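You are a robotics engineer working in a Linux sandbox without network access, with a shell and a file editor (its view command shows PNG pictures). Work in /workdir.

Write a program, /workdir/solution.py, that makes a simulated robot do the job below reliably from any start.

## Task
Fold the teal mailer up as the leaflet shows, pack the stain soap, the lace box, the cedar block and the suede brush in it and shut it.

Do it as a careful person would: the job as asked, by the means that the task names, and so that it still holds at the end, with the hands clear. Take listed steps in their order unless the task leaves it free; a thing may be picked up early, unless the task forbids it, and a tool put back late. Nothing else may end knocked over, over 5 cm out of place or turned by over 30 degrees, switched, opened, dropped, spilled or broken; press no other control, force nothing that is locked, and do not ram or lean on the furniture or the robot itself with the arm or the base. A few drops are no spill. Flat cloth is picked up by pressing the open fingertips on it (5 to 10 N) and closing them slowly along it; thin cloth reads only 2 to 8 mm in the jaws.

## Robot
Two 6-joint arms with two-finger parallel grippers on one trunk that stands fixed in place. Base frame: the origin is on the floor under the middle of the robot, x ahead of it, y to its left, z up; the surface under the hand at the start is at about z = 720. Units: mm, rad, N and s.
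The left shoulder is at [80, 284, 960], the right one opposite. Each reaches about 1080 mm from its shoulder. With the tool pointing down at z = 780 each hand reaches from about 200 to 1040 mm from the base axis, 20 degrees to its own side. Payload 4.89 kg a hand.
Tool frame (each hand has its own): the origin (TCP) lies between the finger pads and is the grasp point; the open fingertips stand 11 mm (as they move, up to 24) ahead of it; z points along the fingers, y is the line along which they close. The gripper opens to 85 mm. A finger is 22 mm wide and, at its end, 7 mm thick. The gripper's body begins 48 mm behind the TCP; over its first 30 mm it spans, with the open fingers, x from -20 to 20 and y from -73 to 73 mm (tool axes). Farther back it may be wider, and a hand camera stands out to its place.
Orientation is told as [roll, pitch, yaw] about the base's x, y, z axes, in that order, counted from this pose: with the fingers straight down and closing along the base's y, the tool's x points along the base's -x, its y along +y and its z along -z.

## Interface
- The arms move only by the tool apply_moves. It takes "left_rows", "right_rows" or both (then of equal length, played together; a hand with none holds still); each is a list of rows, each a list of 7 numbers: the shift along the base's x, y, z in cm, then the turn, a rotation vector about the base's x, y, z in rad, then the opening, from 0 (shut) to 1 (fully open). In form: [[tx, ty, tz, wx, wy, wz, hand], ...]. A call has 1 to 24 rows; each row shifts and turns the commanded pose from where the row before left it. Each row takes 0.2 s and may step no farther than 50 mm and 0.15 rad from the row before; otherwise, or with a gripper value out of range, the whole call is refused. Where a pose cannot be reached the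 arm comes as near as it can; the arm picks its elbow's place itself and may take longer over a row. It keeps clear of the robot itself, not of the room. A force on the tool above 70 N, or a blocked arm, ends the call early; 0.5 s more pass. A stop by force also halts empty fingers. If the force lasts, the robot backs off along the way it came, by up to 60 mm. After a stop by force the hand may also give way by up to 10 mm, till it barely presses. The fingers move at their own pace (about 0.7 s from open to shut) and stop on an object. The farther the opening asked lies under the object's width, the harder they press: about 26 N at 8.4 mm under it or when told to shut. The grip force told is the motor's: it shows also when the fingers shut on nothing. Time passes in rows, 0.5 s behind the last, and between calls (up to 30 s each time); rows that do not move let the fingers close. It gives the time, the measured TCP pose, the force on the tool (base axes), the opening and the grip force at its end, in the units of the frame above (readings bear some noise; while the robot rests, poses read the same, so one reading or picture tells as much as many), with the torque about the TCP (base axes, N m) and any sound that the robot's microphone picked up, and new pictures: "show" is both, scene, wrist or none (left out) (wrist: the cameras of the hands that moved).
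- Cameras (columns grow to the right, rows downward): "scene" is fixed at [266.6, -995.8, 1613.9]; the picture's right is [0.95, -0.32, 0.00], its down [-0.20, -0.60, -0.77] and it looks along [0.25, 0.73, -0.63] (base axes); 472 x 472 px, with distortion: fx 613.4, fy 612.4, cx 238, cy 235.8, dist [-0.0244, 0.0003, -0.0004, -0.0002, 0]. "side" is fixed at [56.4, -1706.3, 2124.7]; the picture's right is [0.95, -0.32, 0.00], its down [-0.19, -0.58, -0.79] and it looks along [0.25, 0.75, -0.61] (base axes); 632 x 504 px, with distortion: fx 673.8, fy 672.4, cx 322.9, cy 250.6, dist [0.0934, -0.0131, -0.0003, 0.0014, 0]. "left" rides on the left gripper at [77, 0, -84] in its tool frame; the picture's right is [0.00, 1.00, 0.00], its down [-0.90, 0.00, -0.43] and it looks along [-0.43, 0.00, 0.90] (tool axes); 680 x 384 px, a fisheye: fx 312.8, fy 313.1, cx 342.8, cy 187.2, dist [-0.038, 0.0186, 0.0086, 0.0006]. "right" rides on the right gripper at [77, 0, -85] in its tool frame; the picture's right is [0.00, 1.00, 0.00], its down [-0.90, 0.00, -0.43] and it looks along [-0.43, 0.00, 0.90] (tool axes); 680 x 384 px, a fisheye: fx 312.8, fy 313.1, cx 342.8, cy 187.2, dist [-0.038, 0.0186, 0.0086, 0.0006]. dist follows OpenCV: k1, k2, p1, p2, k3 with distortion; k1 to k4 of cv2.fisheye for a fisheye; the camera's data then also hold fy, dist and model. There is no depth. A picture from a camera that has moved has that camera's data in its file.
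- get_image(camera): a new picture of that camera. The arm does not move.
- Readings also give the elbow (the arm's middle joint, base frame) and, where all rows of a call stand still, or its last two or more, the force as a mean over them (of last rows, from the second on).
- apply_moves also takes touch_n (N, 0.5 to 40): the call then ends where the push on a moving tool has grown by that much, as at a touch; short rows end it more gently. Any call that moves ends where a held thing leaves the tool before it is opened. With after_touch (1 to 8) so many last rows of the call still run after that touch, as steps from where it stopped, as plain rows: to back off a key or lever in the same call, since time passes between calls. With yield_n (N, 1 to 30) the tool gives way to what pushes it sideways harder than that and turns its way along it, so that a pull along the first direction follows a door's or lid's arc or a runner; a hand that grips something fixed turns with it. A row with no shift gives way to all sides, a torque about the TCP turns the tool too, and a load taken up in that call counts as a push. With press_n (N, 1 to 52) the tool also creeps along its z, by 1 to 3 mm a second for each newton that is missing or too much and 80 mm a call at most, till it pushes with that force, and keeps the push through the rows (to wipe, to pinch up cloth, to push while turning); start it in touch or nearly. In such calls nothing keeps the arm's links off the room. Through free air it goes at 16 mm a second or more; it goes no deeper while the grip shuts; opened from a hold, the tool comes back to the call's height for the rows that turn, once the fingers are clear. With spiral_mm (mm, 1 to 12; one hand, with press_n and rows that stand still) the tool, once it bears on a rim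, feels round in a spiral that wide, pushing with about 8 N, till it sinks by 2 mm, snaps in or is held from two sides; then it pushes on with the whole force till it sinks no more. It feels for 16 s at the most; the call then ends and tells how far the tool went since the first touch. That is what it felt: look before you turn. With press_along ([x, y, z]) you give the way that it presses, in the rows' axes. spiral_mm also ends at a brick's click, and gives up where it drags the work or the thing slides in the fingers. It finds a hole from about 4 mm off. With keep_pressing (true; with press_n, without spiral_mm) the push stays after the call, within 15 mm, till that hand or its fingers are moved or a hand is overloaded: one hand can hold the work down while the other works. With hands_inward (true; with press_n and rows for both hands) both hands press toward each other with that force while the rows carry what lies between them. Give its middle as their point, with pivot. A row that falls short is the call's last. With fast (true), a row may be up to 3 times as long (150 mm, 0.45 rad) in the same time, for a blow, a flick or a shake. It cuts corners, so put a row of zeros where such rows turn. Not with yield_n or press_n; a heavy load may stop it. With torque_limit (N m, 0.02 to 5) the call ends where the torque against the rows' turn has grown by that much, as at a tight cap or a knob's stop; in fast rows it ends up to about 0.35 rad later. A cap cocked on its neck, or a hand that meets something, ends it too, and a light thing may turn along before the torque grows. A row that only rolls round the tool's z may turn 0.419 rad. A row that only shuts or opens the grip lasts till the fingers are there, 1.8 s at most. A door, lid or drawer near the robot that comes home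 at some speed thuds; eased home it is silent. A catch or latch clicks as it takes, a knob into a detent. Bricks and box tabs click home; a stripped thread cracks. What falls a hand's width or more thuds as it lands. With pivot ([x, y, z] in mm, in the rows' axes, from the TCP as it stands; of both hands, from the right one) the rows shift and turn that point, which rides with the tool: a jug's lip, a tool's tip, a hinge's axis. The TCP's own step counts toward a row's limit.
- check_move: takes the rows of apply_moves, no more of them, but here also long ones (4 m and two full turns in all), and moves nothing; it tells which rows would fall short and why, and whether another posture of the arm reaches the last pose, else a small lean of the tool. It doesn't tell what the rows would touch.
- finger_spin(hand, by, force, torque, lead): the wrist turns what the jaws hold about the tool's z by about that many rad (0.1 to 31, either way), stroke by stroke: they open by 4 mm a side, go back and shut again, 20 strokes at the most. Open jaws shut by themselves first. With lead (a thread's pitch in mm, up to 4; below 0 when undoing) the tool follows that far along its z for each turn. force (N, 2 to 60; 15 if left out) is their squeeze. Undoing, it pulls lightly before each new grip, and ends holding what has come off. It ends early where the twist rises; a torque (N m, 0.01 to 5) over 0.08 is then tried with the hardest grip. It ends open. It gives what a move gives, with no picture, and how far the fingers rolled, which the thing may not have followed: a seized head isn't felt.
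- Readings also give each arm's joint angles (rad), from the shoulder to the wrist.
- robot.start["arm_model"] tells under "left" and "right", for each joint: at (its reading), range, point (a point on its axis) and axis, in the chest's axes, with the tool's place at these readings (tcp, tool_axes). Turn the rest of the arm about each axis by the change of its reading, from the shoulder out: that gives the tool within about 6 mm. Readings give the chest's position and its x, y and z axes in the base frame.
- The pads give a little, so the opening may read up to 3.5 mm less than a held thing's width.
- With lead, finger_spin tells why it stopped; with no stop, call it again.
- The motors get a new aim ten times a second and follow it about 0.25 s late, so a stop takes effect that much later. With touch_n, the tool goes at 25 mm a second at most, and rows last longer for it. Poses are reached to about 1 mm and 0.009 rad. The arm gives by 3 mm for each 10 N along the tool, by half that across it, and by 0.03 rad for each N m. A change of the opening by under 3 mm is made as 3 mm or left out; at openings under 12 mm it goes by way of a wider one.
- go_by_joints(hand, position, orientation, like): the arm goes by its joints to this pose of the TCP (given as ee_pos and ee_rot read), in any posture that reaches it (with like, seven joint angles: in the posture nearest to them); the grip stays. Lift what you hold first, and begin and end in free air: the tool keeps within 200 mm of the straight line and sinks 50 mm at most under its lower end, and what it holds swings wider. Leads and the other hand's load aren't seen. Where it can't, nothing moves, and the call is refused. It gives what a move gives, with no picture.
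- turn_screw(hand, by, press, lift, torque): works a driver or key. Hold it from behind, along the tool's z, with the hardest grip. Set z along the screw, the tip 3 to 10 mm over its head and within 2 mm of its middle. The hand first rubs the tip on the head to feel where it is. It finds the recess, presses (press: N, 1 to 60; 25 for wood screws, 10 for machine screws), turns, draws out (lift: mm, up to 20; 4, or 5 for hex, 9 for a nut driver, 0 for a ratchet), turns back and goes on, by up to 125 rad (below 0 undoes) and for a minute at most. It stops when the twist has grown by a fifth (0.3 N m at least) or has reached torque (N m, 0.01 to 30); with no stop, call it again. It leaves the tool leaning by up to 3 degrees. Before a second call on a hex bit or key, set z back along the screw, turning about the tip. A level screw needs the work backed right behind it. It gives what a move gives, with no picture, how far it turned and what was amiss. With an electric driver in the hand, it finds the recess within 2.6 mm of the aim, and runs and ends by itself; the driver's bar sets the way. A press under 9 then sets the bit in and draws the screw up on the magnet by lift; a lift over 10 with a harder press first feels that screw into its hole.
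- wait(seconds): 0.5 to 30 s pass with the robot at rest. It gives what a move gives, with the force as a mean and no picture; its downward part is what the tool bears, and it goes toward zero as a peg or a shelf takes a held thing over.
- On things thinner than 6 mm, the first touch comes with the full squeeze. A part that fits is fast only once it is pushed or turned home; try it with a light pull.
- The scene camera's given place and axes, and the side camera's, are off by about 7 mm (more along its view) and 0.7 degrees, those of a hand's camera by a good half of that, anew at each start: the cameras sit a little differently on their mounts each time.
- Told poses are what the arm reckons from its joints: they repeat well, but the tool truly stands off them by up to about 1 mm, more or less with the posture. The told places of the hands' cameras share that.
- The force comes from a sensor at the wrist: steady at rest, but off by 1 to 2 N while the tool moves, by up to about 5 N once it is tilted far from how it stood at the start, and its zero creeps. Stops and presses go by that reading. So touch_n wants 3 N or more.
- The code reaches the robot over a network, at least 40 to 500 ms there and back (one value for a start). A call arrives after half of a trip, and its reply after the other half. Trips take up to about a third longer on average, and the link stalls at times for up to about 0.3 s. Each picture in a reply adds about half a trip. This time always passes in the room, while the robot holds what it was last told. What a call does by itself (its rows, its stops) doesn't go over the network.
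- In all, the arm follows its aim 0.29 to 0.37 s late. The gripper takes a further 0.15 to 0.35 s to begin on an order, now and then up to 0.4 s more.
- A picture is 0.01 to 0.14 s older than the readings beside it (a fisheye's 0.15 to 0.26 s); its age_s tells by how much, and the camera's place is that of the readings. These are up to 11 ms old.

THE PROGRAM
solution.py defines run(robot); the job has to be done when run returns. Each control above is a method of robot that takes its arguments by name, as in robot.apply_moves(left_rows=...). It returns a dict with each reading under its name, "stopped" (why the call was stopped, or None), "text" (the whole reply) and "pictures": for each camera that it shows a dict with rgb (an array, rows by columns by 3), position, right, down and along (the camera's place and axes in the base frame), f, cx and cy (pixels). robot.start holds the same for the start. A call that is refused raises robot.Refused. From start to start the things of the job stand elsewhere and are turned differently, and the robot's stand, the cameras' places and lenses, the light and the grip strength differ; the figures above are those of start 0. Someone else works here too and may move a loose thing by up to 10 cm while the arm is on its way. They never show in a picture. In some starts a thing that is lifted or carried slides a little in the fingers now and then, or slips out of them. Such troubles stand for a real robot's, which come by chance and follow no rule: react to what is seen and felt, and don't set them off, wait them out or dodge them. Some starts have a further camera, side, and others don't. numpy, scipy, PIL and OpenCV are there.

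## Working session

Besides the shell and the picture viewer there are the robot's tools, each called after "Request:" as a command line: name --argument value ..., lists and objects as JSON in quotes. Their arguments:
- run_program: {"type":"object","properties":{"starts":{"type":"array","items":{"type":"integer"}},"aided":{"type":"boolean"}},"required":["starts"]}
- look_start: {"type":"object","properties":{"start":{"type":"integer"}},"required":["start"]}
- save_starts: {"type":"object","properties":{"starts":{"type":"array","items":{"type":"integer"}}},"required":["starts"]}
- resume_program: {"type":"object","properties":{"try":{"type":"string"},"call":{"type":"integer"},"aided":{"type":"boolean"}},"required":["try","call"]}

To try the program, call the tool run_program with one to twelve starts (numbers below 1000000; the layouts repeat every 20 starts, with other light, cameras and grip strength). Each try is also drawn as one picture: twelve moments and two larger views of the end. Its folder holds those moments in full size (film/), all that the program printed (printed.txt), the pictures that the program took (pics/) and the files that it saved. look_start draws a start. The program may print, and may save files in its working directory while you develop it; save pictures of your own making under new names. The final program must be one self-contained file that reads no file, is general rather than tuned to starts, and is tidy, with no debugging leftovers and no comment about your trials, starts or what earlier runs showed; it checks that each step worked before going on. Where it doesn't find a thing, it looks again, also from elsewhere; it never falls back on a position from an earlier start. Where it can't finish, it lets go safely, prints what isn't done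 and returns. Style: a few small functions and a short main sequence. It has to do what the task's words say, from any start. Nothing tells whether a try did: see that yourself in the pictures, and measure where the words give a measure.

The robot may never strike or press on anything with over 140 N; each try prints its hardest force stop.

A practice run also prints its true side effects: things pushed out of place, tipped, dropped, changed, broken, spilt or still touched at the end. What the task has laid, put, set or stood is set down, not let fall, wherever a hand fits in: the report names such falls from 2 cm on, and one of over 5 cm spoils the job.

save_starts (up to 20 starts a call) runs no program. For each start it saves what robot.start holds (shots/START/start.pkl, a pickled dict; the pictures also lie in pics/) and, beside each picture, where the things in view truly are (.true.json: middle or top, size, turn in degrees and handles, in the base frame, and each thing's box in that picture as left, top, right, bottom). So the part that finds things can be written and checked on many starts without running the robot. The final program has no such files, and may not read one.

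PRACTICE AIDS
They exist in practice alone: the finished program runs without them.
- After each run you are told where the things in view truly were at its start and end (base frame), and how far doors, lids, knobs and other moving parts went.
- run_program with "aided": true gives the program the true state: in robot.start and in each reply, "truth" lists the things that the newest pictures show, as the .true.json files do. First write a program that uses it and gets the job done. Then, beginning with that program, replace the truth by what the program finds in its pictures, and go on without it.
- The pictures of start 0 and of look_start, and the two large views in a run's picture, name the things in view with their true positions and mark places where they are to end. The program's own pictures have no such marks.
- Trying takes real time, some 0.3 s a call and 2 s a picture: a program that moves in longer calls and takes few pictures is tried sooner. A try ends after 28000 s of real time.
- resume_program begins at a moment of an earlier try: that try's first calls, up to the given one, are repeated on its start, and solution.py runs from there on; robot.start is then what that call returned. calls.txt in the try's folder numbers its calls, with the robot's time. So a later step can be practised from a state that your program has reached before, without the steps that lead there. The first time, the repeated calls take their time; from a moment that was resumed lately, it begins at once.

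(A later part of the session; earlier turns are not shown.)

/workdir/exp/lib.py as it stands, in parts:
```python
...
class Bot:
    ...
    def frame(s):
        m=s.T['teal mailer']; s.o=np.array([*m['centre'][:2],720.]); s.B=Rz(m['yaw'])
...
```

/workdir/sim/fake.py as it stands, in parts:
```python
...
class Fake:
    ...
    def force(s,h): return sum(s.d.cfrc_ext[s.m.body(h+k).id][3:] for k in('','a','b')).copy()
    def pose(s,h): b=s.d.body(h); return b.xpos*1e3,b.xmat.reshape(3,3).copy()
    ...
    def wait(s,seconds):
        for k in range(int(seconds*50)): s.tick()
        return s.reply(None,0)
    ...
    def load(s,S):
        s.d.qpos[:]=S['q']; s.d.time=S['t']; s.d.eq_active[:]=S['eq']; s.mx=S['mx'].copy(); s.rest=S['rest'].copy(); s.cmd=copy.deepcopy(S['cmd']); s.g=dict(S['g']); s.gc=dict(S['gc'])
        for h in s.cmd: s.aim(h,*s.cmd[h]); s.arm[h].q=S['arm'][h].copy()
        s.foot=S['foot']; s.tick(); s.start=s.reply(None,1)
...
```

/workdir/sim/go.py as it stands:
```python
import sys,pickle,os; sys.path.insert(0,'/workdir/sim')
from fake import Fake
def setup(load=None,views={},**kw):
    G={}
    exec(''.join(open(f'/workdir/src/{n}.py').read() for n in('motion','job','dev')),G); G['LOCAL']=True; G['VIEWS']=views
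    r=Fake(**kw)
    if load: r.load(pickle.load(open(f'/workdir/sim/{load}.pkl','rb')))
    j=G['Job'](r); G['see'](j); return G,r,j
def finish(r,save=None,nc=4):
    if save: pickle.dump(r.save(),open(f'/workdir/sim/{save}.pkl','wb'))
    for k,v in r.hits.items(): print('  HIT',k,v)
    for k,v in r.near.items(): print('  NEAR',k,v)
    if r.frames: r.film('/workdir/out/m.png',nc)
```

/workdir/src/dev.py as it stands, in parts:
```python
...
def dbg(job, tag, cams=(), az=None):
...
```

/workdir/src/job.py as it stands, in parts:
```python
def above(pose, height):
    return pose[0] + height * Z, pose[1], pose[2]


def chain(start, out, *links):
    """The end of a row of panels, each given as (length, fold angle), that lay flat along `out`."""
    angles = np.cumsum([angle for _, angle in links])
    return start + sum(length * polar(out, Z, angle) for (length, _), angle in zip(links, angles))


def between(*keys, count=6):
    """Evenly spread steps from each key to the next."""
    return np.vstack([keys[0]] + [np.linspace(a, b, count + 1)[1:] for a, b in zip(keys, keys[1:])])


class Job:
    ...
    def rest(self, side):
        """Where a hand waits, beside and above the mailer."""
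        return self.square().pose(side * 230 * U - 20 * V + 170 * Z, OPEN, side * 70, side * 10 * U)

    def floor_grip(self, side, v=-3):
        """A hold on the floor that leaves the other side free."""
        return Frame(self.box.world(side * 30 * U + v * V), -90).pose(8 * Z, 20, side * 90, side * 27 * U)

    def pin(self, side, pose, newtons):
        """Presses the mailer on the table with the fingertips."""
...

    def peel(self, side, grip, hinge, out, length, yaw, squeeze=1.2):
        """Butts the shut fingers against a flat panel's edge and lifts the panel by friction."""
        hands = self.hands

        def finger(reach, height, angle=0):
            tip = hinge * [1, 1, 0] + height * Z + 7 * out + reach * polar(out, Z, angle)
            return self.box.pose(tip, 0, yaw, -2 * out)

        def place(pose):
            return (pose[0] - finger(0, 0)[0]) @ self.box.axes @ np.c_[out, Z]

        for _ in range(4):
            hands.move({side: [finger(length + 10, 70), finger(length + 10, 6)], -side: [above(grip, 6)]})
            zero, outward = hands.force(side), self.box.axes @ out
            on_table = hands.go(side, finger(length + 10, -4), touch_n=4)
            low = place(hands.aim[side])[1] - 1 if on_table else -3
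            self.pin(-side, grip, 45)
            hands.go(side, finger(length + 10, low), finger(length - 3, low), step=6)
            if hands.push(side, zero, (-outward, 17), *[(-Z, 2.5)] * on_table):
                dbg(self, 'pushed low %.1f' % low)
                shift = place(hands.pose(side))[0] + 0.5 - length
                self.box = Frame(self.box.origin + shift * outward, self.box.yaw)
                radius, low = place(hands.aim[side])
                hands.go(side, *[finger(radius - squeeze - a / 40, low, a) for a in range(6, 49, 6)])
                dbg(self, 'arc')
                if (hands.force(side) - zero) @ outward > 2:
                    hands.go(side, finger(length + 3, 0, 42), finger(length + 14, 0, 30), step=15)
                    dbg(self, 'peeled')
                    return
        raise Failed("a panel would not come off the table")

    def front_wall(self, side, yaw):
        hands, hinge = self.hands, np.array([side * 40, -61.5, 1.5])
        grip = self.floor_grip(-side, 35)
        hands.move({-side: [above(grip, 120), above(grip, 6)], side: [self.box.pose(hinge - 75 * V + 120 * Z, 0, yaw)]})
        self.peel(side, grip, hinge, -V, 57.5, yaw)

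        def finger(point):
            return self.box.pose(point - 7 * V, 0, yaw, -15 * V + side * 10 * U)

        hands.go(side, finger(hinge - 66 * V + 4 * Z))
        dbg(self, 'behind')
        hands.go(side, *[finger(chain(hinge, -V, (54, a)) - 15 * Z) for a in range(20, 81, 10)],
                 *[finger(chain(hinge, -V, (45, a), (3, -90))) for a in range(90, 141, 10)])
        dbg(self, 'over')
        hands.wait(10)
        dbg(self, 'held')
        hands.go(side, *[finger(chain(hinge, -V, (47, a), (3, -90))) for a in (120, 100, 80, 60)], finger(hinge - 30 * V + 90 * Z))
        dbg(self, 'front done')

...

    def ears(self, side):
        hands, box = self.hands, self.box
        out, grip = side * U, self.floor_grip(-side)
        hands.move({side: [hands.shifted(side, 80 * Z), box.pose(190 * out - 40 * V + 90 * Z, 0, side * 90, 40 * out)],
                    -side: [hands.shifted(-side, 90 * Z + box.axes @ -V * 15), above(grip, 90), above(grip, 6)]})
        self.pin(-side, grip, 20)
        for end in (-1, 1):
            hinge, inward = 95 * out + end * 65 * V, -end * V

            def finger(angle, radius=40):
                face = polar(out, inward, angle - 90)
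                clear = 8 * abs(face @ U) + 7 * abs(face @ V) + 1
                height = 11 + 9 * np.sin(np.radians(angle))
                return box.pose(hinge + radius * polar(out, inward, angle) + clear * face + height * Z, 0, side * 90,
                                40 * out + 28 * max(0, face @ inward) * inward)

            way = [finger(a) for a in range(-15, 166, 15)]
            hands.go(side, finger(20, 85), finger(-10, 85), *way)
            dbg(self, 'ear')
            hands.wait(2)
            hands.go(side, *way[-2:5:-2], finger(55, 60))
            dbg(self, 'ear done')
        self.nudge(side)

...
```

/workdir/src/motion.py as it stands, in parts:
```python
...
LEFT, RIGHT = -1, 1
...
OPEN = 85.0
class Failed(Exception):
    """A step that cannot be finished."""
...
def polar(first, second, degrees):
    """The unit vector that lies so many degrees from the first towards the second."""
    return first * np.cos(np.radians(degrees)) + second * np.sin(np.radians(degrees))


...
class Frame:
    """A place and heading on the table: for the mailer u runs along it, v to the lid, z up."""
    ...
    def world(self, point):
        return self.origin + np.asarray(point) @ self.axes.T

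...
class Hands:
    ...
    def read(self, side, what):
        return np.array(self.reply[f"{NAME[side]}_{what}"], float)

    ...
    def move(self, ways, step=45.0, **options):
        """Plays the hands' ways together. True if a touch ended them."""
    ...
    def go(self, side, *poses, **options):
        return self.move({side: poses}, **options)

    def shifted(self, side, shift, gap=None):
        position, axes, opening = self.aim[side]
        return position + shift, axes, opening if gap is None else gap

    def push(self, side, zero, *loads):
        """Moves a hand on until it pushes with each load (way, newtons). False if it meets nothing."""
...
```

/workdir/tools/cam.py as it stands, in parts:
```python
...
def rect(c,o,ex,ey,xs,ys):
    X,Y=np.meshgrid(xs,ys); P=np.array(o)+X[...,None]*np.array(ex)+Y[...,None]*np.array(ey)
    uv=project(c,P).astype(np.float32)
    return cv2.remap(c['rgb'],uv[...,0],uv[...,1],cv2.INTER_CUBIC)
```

```bash
cd /workdir; ./lg
```

```text
/workdir/runs/020_start2
right y -263 z 10 yaw 90 lean [40.  0.] g 0 -> x ok 345 wrist r 285 | right hand would fall short: row 11, 12, 13, 14, 15, 16, 17, 18, 19, 20, 21, 22, 23, 24 (row 11: the arm would meet the robot's body; short by 6.0 mm and 0.0 rad; no clear posture reaches the last pose from here)
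right y -150 z 10 yaw 90 lean [40.  0.] g 0 -> x ok 330 wrist r 288 | the arm would meet the robot's body; short by
right y -420 z 10 yaw 90 lean [40.  0.] g 0 -> x ok 270 wrist r 271 | the arm would meet the robot's body; short by
right y -420 z 5 yaw 0 lean [0. 0.] g 0 -> x ok 345 wrist r 285 | the arm would meet the robot's body; short by
right y -420 z 5 yaw 90 lean [0. 0.] g 0 -> x ok 345 wrist r 285 | the arm would meet the robot's body; short by
right y -500 z 5 yaw 0 lean [0. 0.] g 0 -> x ok 330 wrist r 282 | the arm would meet the robot's body; short by
right y -500 z 5 yaw 90 lean [0. 0.] g 0 -> x ok 330 wrist r 282 | the arm would meet the robot's body; short by
right y -300 z 5 yaw 0 lean [0. 0.] g 0 -> x ok 315 wrist r 282 | the arm would meet the robot's body; short by
right y -300 z 5 yaw 90 lean [0. 0.] g 0 -> x ok 315 wrist r 282 | the arm would meet the robot's body; short by
right y -200 z 5 yaw 0 lean [0. 0.] g 0 -> x ok 240 wrist r 284 | the arm would meet the robot's body; short by
right y -200 z 5 yaw 90 lean [0. 0.] g 0 -> x ok 240 wrist r 284 | the arm would meet the robot's body; short by
right y -100 z 5 yaw 0 lean [0. 0.] g 0 -> x ok 180 wrist r 342 | the arm would meet the robot's body; short by
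right y -100 z 5 yaw 90 lean [0. 0.] g 0 -> x ok 240 wrist r 367 | the arm would meet the robot's body; short by
right y 0 z 5 yaw 0 lean [0. 0.] g 0 -> x ok 180 wrist r 437 | the arm would meet the robot's body; short by
right y 0 z 5 yaw 90 lean [0. 0.] g 0 -> x ok 240 wrist r 457 | the arm would meet the robot's body; short by
right y -420 z 5 yaw -90 lean [0. 0.] g 85 -> x ok 345 wrist r 285 | the arm would meet the robot's body; short by
right y -100 z 5 yaw 90 lean [0. 0.] g 85 -> x ok 240 wrist r 367 | the arm would meet the robot's body; short by
right y -100 z 5 yaw 90 lean [ -0. -15.] g 0 -> x ok 255 wrist r 344 | the arm would meet the robot's body; short by
right y 50 z 5 yaw 90 lean [ -0. -15.] g 0 -> x ok 255 wrist r 391 | the arm would meet the robot's body; short by
right y -100 z 5 yaw 90 lean [27.  0.] g 0 -> x ok 270 wrist r 289 | the arm would meet the robot's body; short by
right y -100 z 5 yaw 0 lean [ -0. -25.] g 85 -> x ok 300 wrist r 347 | the arm would meet the robot's body; short by
right y -420 z 120 yaw 0 lean [0. 0.] g 85 -> x ok 285 wrist r 225 | the arm would meet the robot's body; short by
```

```bash
cd /workdir; cat > tools/tops.py <<'E'
import sys,numpy as np,cv2
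sys.path.insert(0,'/workdir/tools'); from cam import *
tiles=[]; k=4.
for s in range(20):
    ys=np.arange(700,-900,-k); xs=np.arange(1150,100,-k); im=None
    for n in ('side','scene'):
        c=load(f'shots/{s}/pics/000_{n}.png'); r=rect(c,[0,0,720],[0,1,0],[1,0,0],ys,xs)
        if im is None: im=r
        else:
            wood=lambda a:(a[...,0].astype(int)-a[...,2]>25)|(a[...,2].astype(int)-a[...,0]>50)
            m=(wood(r)&(r.sum(2)>0))|(im.sum(2)==0); im=np.where(m[...,None],r,im)
    im=im.copy()
    for x in range(200,1100,200): cv2.line(im,(0,int((1150-x)/k)),(8,int((1150-x)/k)),(255,0,0))
    for y in range(-800,700,200): cv2.line(im,(int((700-y)/k),0),(int((700-y)/k),262 if y in(0,-600) else 8),(255,0,0))
    cv2.putText(im,str(s),(10,25),0,.7,(255,255,0),2); tiles.append(im)
M=np.vstack([np.hstack(tiles[i:i+4]) for i in range(0,20,4)]); cv2.imwrite('out/m.png',M[...,::-1])
E
python3 tools/tops.py
```

```text
(no output)
```

View /workdir/out/m.png

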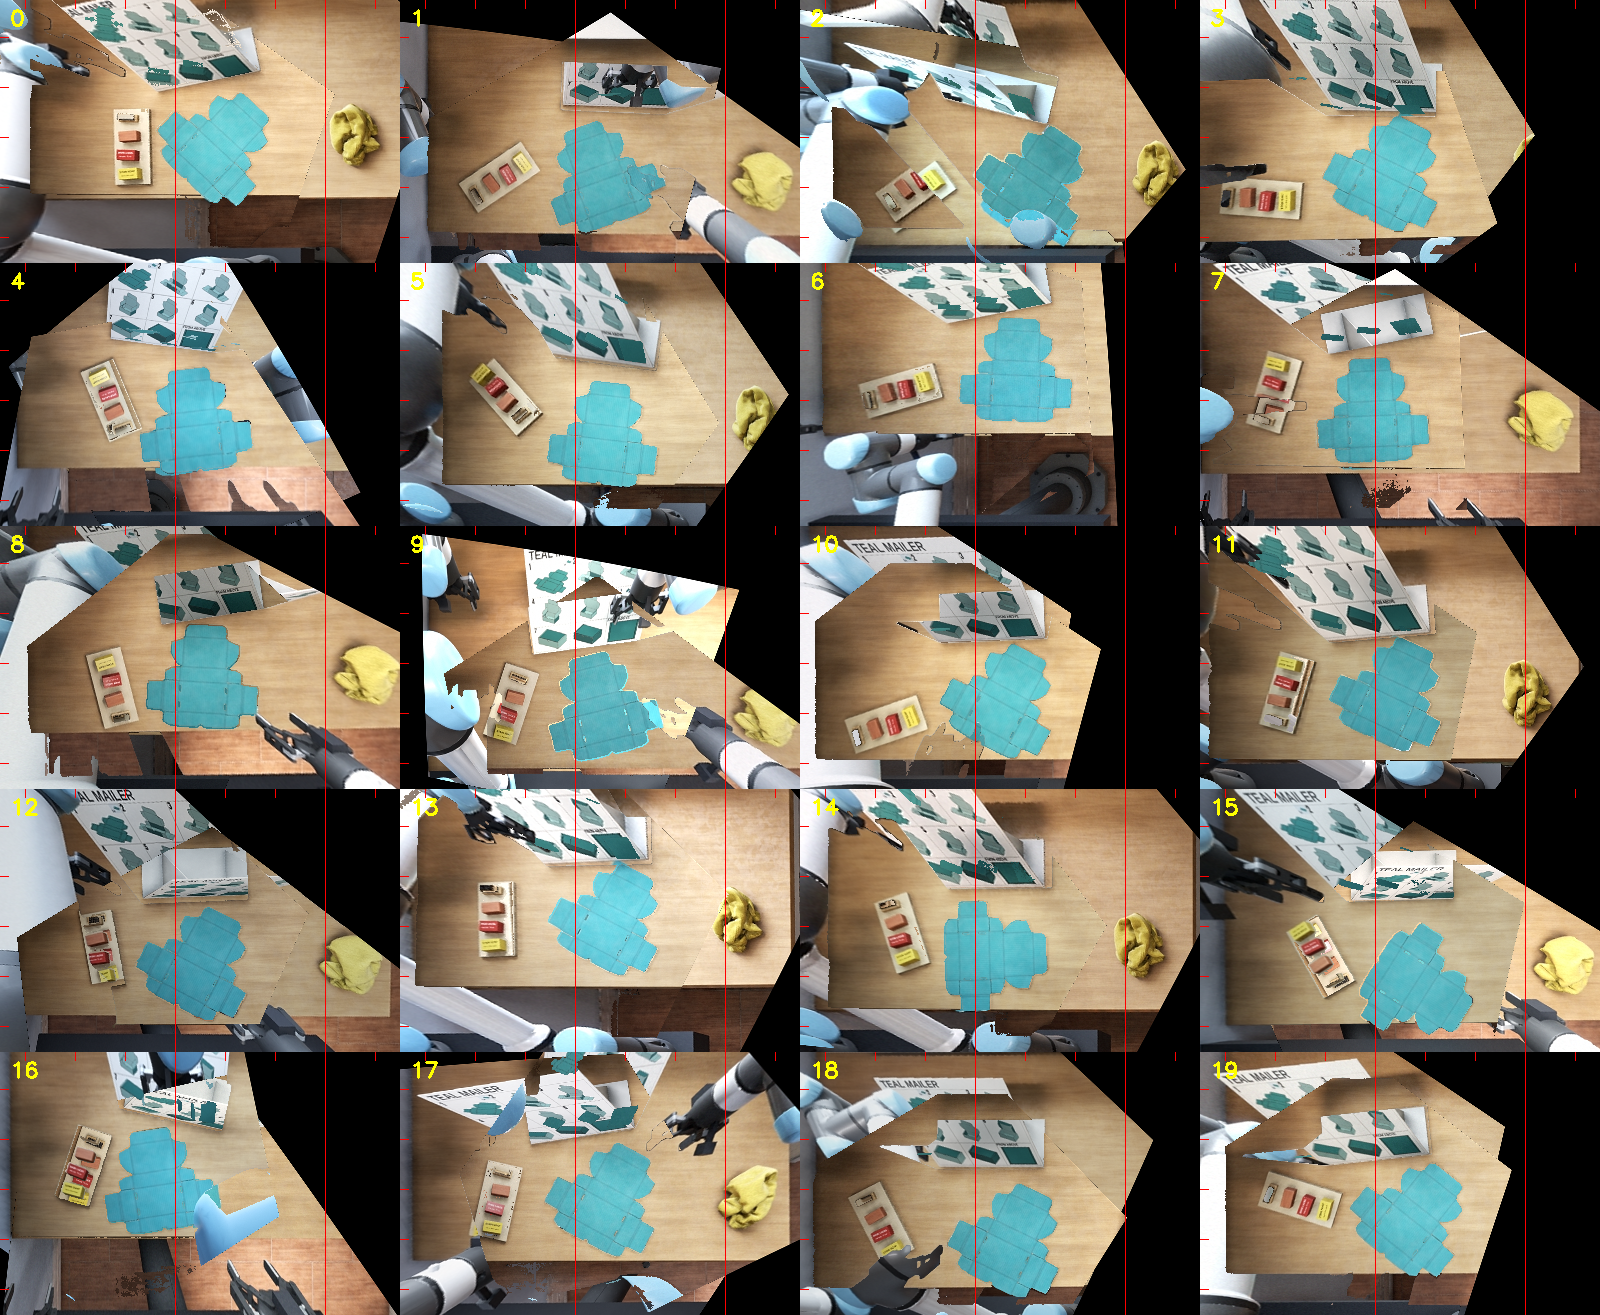

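```bash
cd /workdir; python3 - <<'E'
s=open('src/job.py').read()
s=s.replace('''    def floor_grip(self, side, v=-3):
        """A hold on the floor that leaves the other side free."""
        return Frame(self.box.world(side * 30 * U + v * V), -90).pose(8 * Z, 20, side * 90, side * 27 * U)''','''    def floor_grip(self, side, u=30, v=-3):
        """A hold on the floor that leaves the other side free."""
        return Frame(self.box.world(side * u * U + v * V), -90).pose(8 * Z, 20, side * 90, side * 27 * U)''')
s=s.replace("length, yaw, squeeze=1.2):","length, yaw, squeeze=1.2):\n@@").replace('''@@
        """Butts''','''        """Butts''')
s=s.replace("+ height * Z + 7 * out + reach","+ height * Z + (11 if out[1] else 7) * out + reach")
s=s.replace("for _ in range(4):\n            hands.move({side: [finger(length + 10, 70)","for attempt in range(4):\n            hands.move({side: [finger(length + 10, 70)")
s=s.replace("if on_table else -3","if on_table else (-3, 0.8)[attempt % 2]")
s=s.replace("for a in range(6, 49, 6)]","for a in range(7, 57, 7)]").replace("finger(length + 3, 0, 42), finger(length + 14, 0, 30)","finger(length + 3, 0, 48), finger(length + 14, 0, 30)")
a=s.index("    def front_wall(self"); b=s.index("    def ears(self")
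s=s[:a]+'''    def crease(self, side, way, inward):
        """Pushes a wall over as far as it goes, lets the crease set and eases it back."""
        hands, zero = self.hands, self.hands.force(side)
        hands.go(side, *way)
        found = hands.push(side, zero, (self.box.axes @ polar(inward, -Z, 47), 9))
        dbg(self, 'over')
        if not found or hands.pose(side)[0][2] < way[-1][0][2] - 14:
            raise Failed("a wall slipped off the finger")
        hands.wait(10)
        dbg(self, 'held')

    def front_wall(self, side):
        hands, hinge = self.hands, np.array([side * 21, -61.5, 1.5])
        grip = self.floor_grip(-side, -10, 38)
        hands.move({-side: [above(grip, 120), above(grip, 6)], side: [self.box.pose(hinge - 80 * V + 120 * Z)]})
        self.peel(side, grip, hinge, -V, 57.5, 0)

        def finger(point, angle):
            return self.box.pose(point - 11 * V, 0, 0, -min(15, angle / 6) * V)

        hands.go(side, finger(hinge - 65 * V + 4 * Z, 0))
        self.crease(side, [finger(chain(hinge, -V, (54, a)) - 18 * Z, a) for a in range(25, 86, 10)]
                    + [finger(chain(hinge, -V, (44, a), (3, -90)), a) for a in range(95, 136, 10)], V)
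        hands.go(side, *[finger(chain(hinge, -V, (47, a), (3, -90)), a) for a in (120, 100, 80, 60)],
                 finger(hinge - 30 * V + 90 * Z, 0))
        dbg(self, 'front done')

    def carry(self, side, *frames):
        """Takes the mailer by its front wall and slides it through the frames."""
        yaw = 90 if (self.box.yaw + 270) % 360 < 160 else -90

        def pinch(frame, gap):
            return frame.pose(-62 * V + 28 * Z, gap, yaw)

        self.hands.go(side, above(pinch(self.box, 50), 70), pinch(self.box, 50), pinch(self.box, 0), pinch(self.box, 0))
        dbg(self, 'pinched')
        self.hands.go(side, *[pinch(frame, 0) for frame in frames], step=20)
        self.box = frames[-1]
        self.hands.go(side, pinch(self.box, 40), pinch(self.box, 40), above(pinch(self.box, 40), 70))
        dbg(self, 'carried')

    def back_wall(self):
        hands, box = self.hands, self.box
        grip, hinge = self.floor_grip(LEFT, 0), np.array([0, 61.5, 1.5])
        hands.move({LEFT: [above(grip, 90), above(grip, 6)], RIGHT: [box.pose(100 * U + 290 * V + 120 * Z)]})
        self.peel(RIGHT, grip, hinge + 177.8 * V, V, 50.7, 0)
        box = self.box

        def finger(point, lean=10):
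            return box.pose(point + 11 * V, 0, 0, lean * V + 10 * U)

        grip = box.pose(-178 * U + 7 * Z, OPEN, -90, -22 * U)
        hands.move({LEFT: [hands.shifted(LEFT, 90 * Z), above(grip, 80), above(grip, 6)],
                    RIGHT: [finger(hinge + 231 * V + 4 * Z)]})
        self.pin(LEFT, grip, 35)
        dbg(self, 'behind')
        way = []
        for wall, lid, tuck in between((0, 0, 28), (4, 4, 36), (30, 8, 32), (70, 10, 30), (112, 10, 30), count=4):
            edge = chain(hinge, V, (58.2, wall), (119.6, lid), (50.7, tuck))
            way.append(finger(edge - 20 * polar(V, Z, max(90, wall + lid + tuck)), min(25, 10 + wall / 4)))
        hands.go(RIGHT, *way)
        dbg(self, 'raised')
        hands.wait(2)

        def flat(point, lean):
            return box.pose(point + 7 * V, 0, 90, lean * V + 10 * U)

        hands.go(RIGHT, finger(hinge - 90 * V + 265 * Z, 20), flat(hinge + 215 * V + 255 * Z, 8),
                 flat(hinge + 215 * V + 100 * Z, 8), flat(hinge + 100 * V + 20 * U + 45 * Z, 50))
        dbg(self, 'let go')
        way = [flat(chain(hinge + 20 * U, V, (46, a), (4, -90)) - 5 * V + 3 * Z, 50) for a in range(34, 139, 8)]
        self.crease(RIGHT, way, -V)
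        hands.go(RIGHT, *way[:2:-2], flat(hinge + 80 * V + 60 * U + 70 * Z, 45), box.pose(200 * U + 100 * V + 120 * Z, 0, 90, 20 * U))
        dbg(self, 'back done')

'''+s[b:]
s=s.replace("(min(15, angle","(min(15, angle")
open('src/job.py','w').write(s)
E
cat > sim/t1.py <<'E'
from go import *
G,r,j=setup(views={k:[(90,0,(0,80,110),.85)] for k in('arc','over','behind','raised','let go','back done')})
globals().update({k:G[k] for k in 'LEFT RIGHT Z U V Frame'.split()}); h=j.hands; r.foot=410+345
try:
    j.front_wall(LEFT); h.go(RIGHT,h.shifted(RIGHT,90*Z),j.rest(RIGHT)); j.carry(LEFT,Frame([410,-80,720],-90)); j.back_wall()
    h.go(LEFT,h.shifted(LEFT,110*Z)); G['see'](j); j.carry(LEFT,Frame([480,-80,720],-90))
finally: finish(r,'s1',5)
E
sed -i 's/low(h+. trunk.,min(.*$/w=p-242*R[:,2]; low(h+" BODY r",np.hypot(w[0]-60,abs(w[1])-420)+max(0,w[2]-990)*.5,290); low(h+" BODY x",min((p+R@[a,b,c])[0] for a in(-20,20) for b in(-73,73) for c in(-78,-48))+max(0,p[2]-780),165); low(h+" WALL",440-w[1],0)/' sim/fake.py; sim/r t1.py
```

```text
pushed low -0.6 t=37 | [0.2 2.2] -0.4 
arc        t=40 | [0.1 0.6] -0.4 FW=55
peeled     t=41 | [0.1 0.6] -0.4 FW=24
over       t=49 | [0.1 0.7] -0.5 FW=139 LFE=-3 RFE=-3
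held       t=59 | [0.  1.1] -0.5 FW=139 LFE=-3 RFE=-3
front done t=61 | [0.  1.1] -0.5 FW=80
pinched    t=67 | [-0.5 -0.1] -0.0 FW=90
carried    t=69 | [-0.7 -0.4] -0.1 FW=80
pushed low -0.6 t=79 | [-0.7 -0.8] -0.1 FW=80
arc        t=81 | [-0.9 -4.3] -0.3 BW=11 FW=80 LID=15 TF=-59
peeled     t=82 | [-0.9 -4. ] -0.3 FW=79 LID=4 TF=-14
behind     t=87 | [-0.9 -2.4] -0.3 FW=79 LID=4 TF=-14
raised     t=90 | [-0.9 -2.4] -0.3 FW=79 LID=4 TF=-14
let go     t=98 | [-0.9 -2.4] -0.3 FW=78 LID=4 TF=-13
over       t=109 | [-0.9 -2.4] -0.3 FW=77 LID=4 TF=-13
    j.front_wall(LEFT); h.go(RIGHT,h.shifted(RIGHT,90*Z),j.rest(RIGHT)); j.carry(LEFT,Frame([410,-80,720],-90)); j.back_wall()
Failed: a wall slipped off the finger
```

```bash
cd /workdir; ls; ls src exp sim tools runs; cat src/motion.py; cat mk lg
```

```text
__pycache__
exp
lg
mk
out
pics
runs
shots
sim
solution.py
src
start0
tools
exp:
c1.py
e1.py
e2.py
e3.py
e4.py
e5.py
e6.py
e7.py
f1.py
f2.py
lib.py
p1.py

runs:
002_start6
003_start7
004_start7
005_start7
006_start7
007_start7
008_start7
009_start7
010_start7
011_start7
012_start7
013_start7
014_start7
015_start7
016_start7
017_start7
018_start7
019_start2
020_start2

sim:
arm.py
fake.py
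go.py
r
s1.pkl
s2.pkl
s3.pkl
t1.py
t2.py
t3.py

src:
dev.py
job.py
motion.py

tools:
cam.py
layouts.py
mont.py
overview.py
parts.py
tops.py
import re

import cv2
import numpy as np
from scipy.spatial.transform import Rotation

LEFT, RIGHT = -1, 1
NAME = {LEFT: "left", RIGHT: "right"}
U, V, Z = np.eye(3)
DOWN = np.diag([-1.0, 1.0, -1.0])
OPEN = 85.0


class Failed(Exception):
    """A step that cannot be finished."""


def turn(axis, degrees):
    return Rotation.from_rotvec(np.radians(degrees) * np.asarray(axis, float)).as_matrix()


def polar(first, second, degrees):
    """The unit vector that lies so many degrees from the first towards the second."""
    return first * np.cos(np.radians(degrees)) + second * np.sin(np.radians(degrees))


def finger_reach(gap):
    """How far the fingertips stand ahead of the TCP at this opening."""
    return np.sqrt(57.5 ** 2 - (gap / 2 - 5.5) ** 2) - 33


class Frame:
    """A place and heading on the table: for the mailer u runs along it, v to the lid, z up."""

    def __init__(self, origin, yaw):
        self.origin, self.yaw, self.axes = np.array(origin, float), yaw, turn(Z, yaw)

    def world(self, point):
        return self.origin + np.asarray(point) @ self.axes.T

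    def local(self, point):
        return (np.asarray(point) - self.origin) @ self.axes

    def pose(self, tip, gap=0.0, yaw=0.0, lean=0 * U, pad=0 * U):
        """A hand pose with the fingertips' middle, or the tip of the pad on side `pad`, at `tip`.

        At yaw 0 the fingers close along u. The hand's body leans towards `lean` (degrees)."""
        axes = turn(np.cross(Z, lean), 1) @ turn(Z, 90 + yaw) @ DOWN
        offset = axes @ [0, np.sign(axes[:, 1] @ pad) * gap / 2, finger_reach(gap)]
        return self.world(tip - offset), self.axes @ axes, gap


class Hands:
    """Moves both hands through lists of poses (TCP, axes, opening)."""

    def __init__(self, robot):
        self.robot, self.reply = robot, robot.start
        self.aim = {side: self.pose(side) for side in NAME}

    def read(self, side, what):
        return np.array(self.reply[f"{NAME[side]}_{what}"], float)

    def pose(self, side):
        axes = Rotation.from_euler("xyz", self.read(side, "ee_rot")).as_matrix() @ DOWN
        return self.read(side, "ee_pos"), axes, float(np.clip(self.read(side, "finger_gap"), 0, OPEN))

    def force(self, side):
        return self.read(side, "contact_force")

    def move(self, ways, step=45.0, **options):
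        """Plays the hands' ways together. True if a touch ended them."""
        rows, legs = {side: [] for side in ways}, []
        for leg in range(max(map(len, ways.values()))):
            steps = {}
            for side, way in ways.items():
                (p0, r0, g0), (p1, r1, g1) = self.aim[side], way[min(leg, len(way) - 1)]
                steps[side] = p1 - p0, Rotation.from_matrix(r1 @ r0.T).as_rotvec(), g0, g1
                self.aim[side] = p1, r1, g1
            count = 1 + int(max(max(np.linalg.norm(d) / step, np.linalg.norm(w) / 0.145)
                                for d, w, _, _ in steps.values()))
            legs += [leg] * count
            for side, (d, w, g0, g1) in steps.items():
                rows[side] += [[*(d / count / 10).tolist(), *(w / count).tolist(), float(g / OPEN)]
                               for g in np.linspace(g0, g1, count + 1)[1:]]
        for first in range(0, len(legs), 24):
            part = {NAME[side] + "_rows": rows[side][first:first + 24] for side in ways}
            self.reply = self.robot.apply_moves(**part, **options)
            note(self.reply)
            why = self.reply["stopped"]
            if not why and "out of reach" in self.reply["text"]:
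                why = "out of reach"
            if why:
                self.aim = {side: (*self.pose(side)[:2], self.aim[side][2]) for side in NAME}
                if "as was asked" in why:
                    return True
                if "left the tool" not in why:
                    raise Failed(why)
                leg = legs[first + int(re.search(r"row (\d+)", why).group(1)) - 1]
                return self.move({side: way[min(leg, len(way) - 1):] for side, way in ways.items()}, step, **options)
        return False

    def go(self, side, *poses, **options):
        return self.move({side: poses}, **options)

    def shifted(self, side, shift, gap=None):
        position, axes, opening = self.aim[side]
        return position + shift, axes, opening if gap is None else gap

    def push(self, side, zero, *loads):
        """Moves a hand on until it pushes with each load (way, newtons). False if it meets nothing."""
        for _ in range(10):
            missing = [newtons + (self.force(side) - zero) @ way for way, newtons in loads]
            if all(abs(lack) < 1.2 + 0.04 * newtons for lack, (_, newtons) in zip(missing, loads)):
                return True
            self.go(side, self.shifted(side, sum(way * np.clip(0.3 * lack, -3, 3) for lack, (way, _) in zip(missing, loads))))
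        return False

    def wait(self, seconds):
        self.reply = self.robot.wait(seconds=seconds)
#!/bin/bash
cat src/motion.py src/job.py src/dev.py exp/$1.py > solution.py; python3 -m py_compile solution.py
#!/bin/bash
D=$(ls -d /workdir/runs/* | tail -1); echo $D; cat $(find $D -name log.txt); tail -5 $D/printed.txt
```

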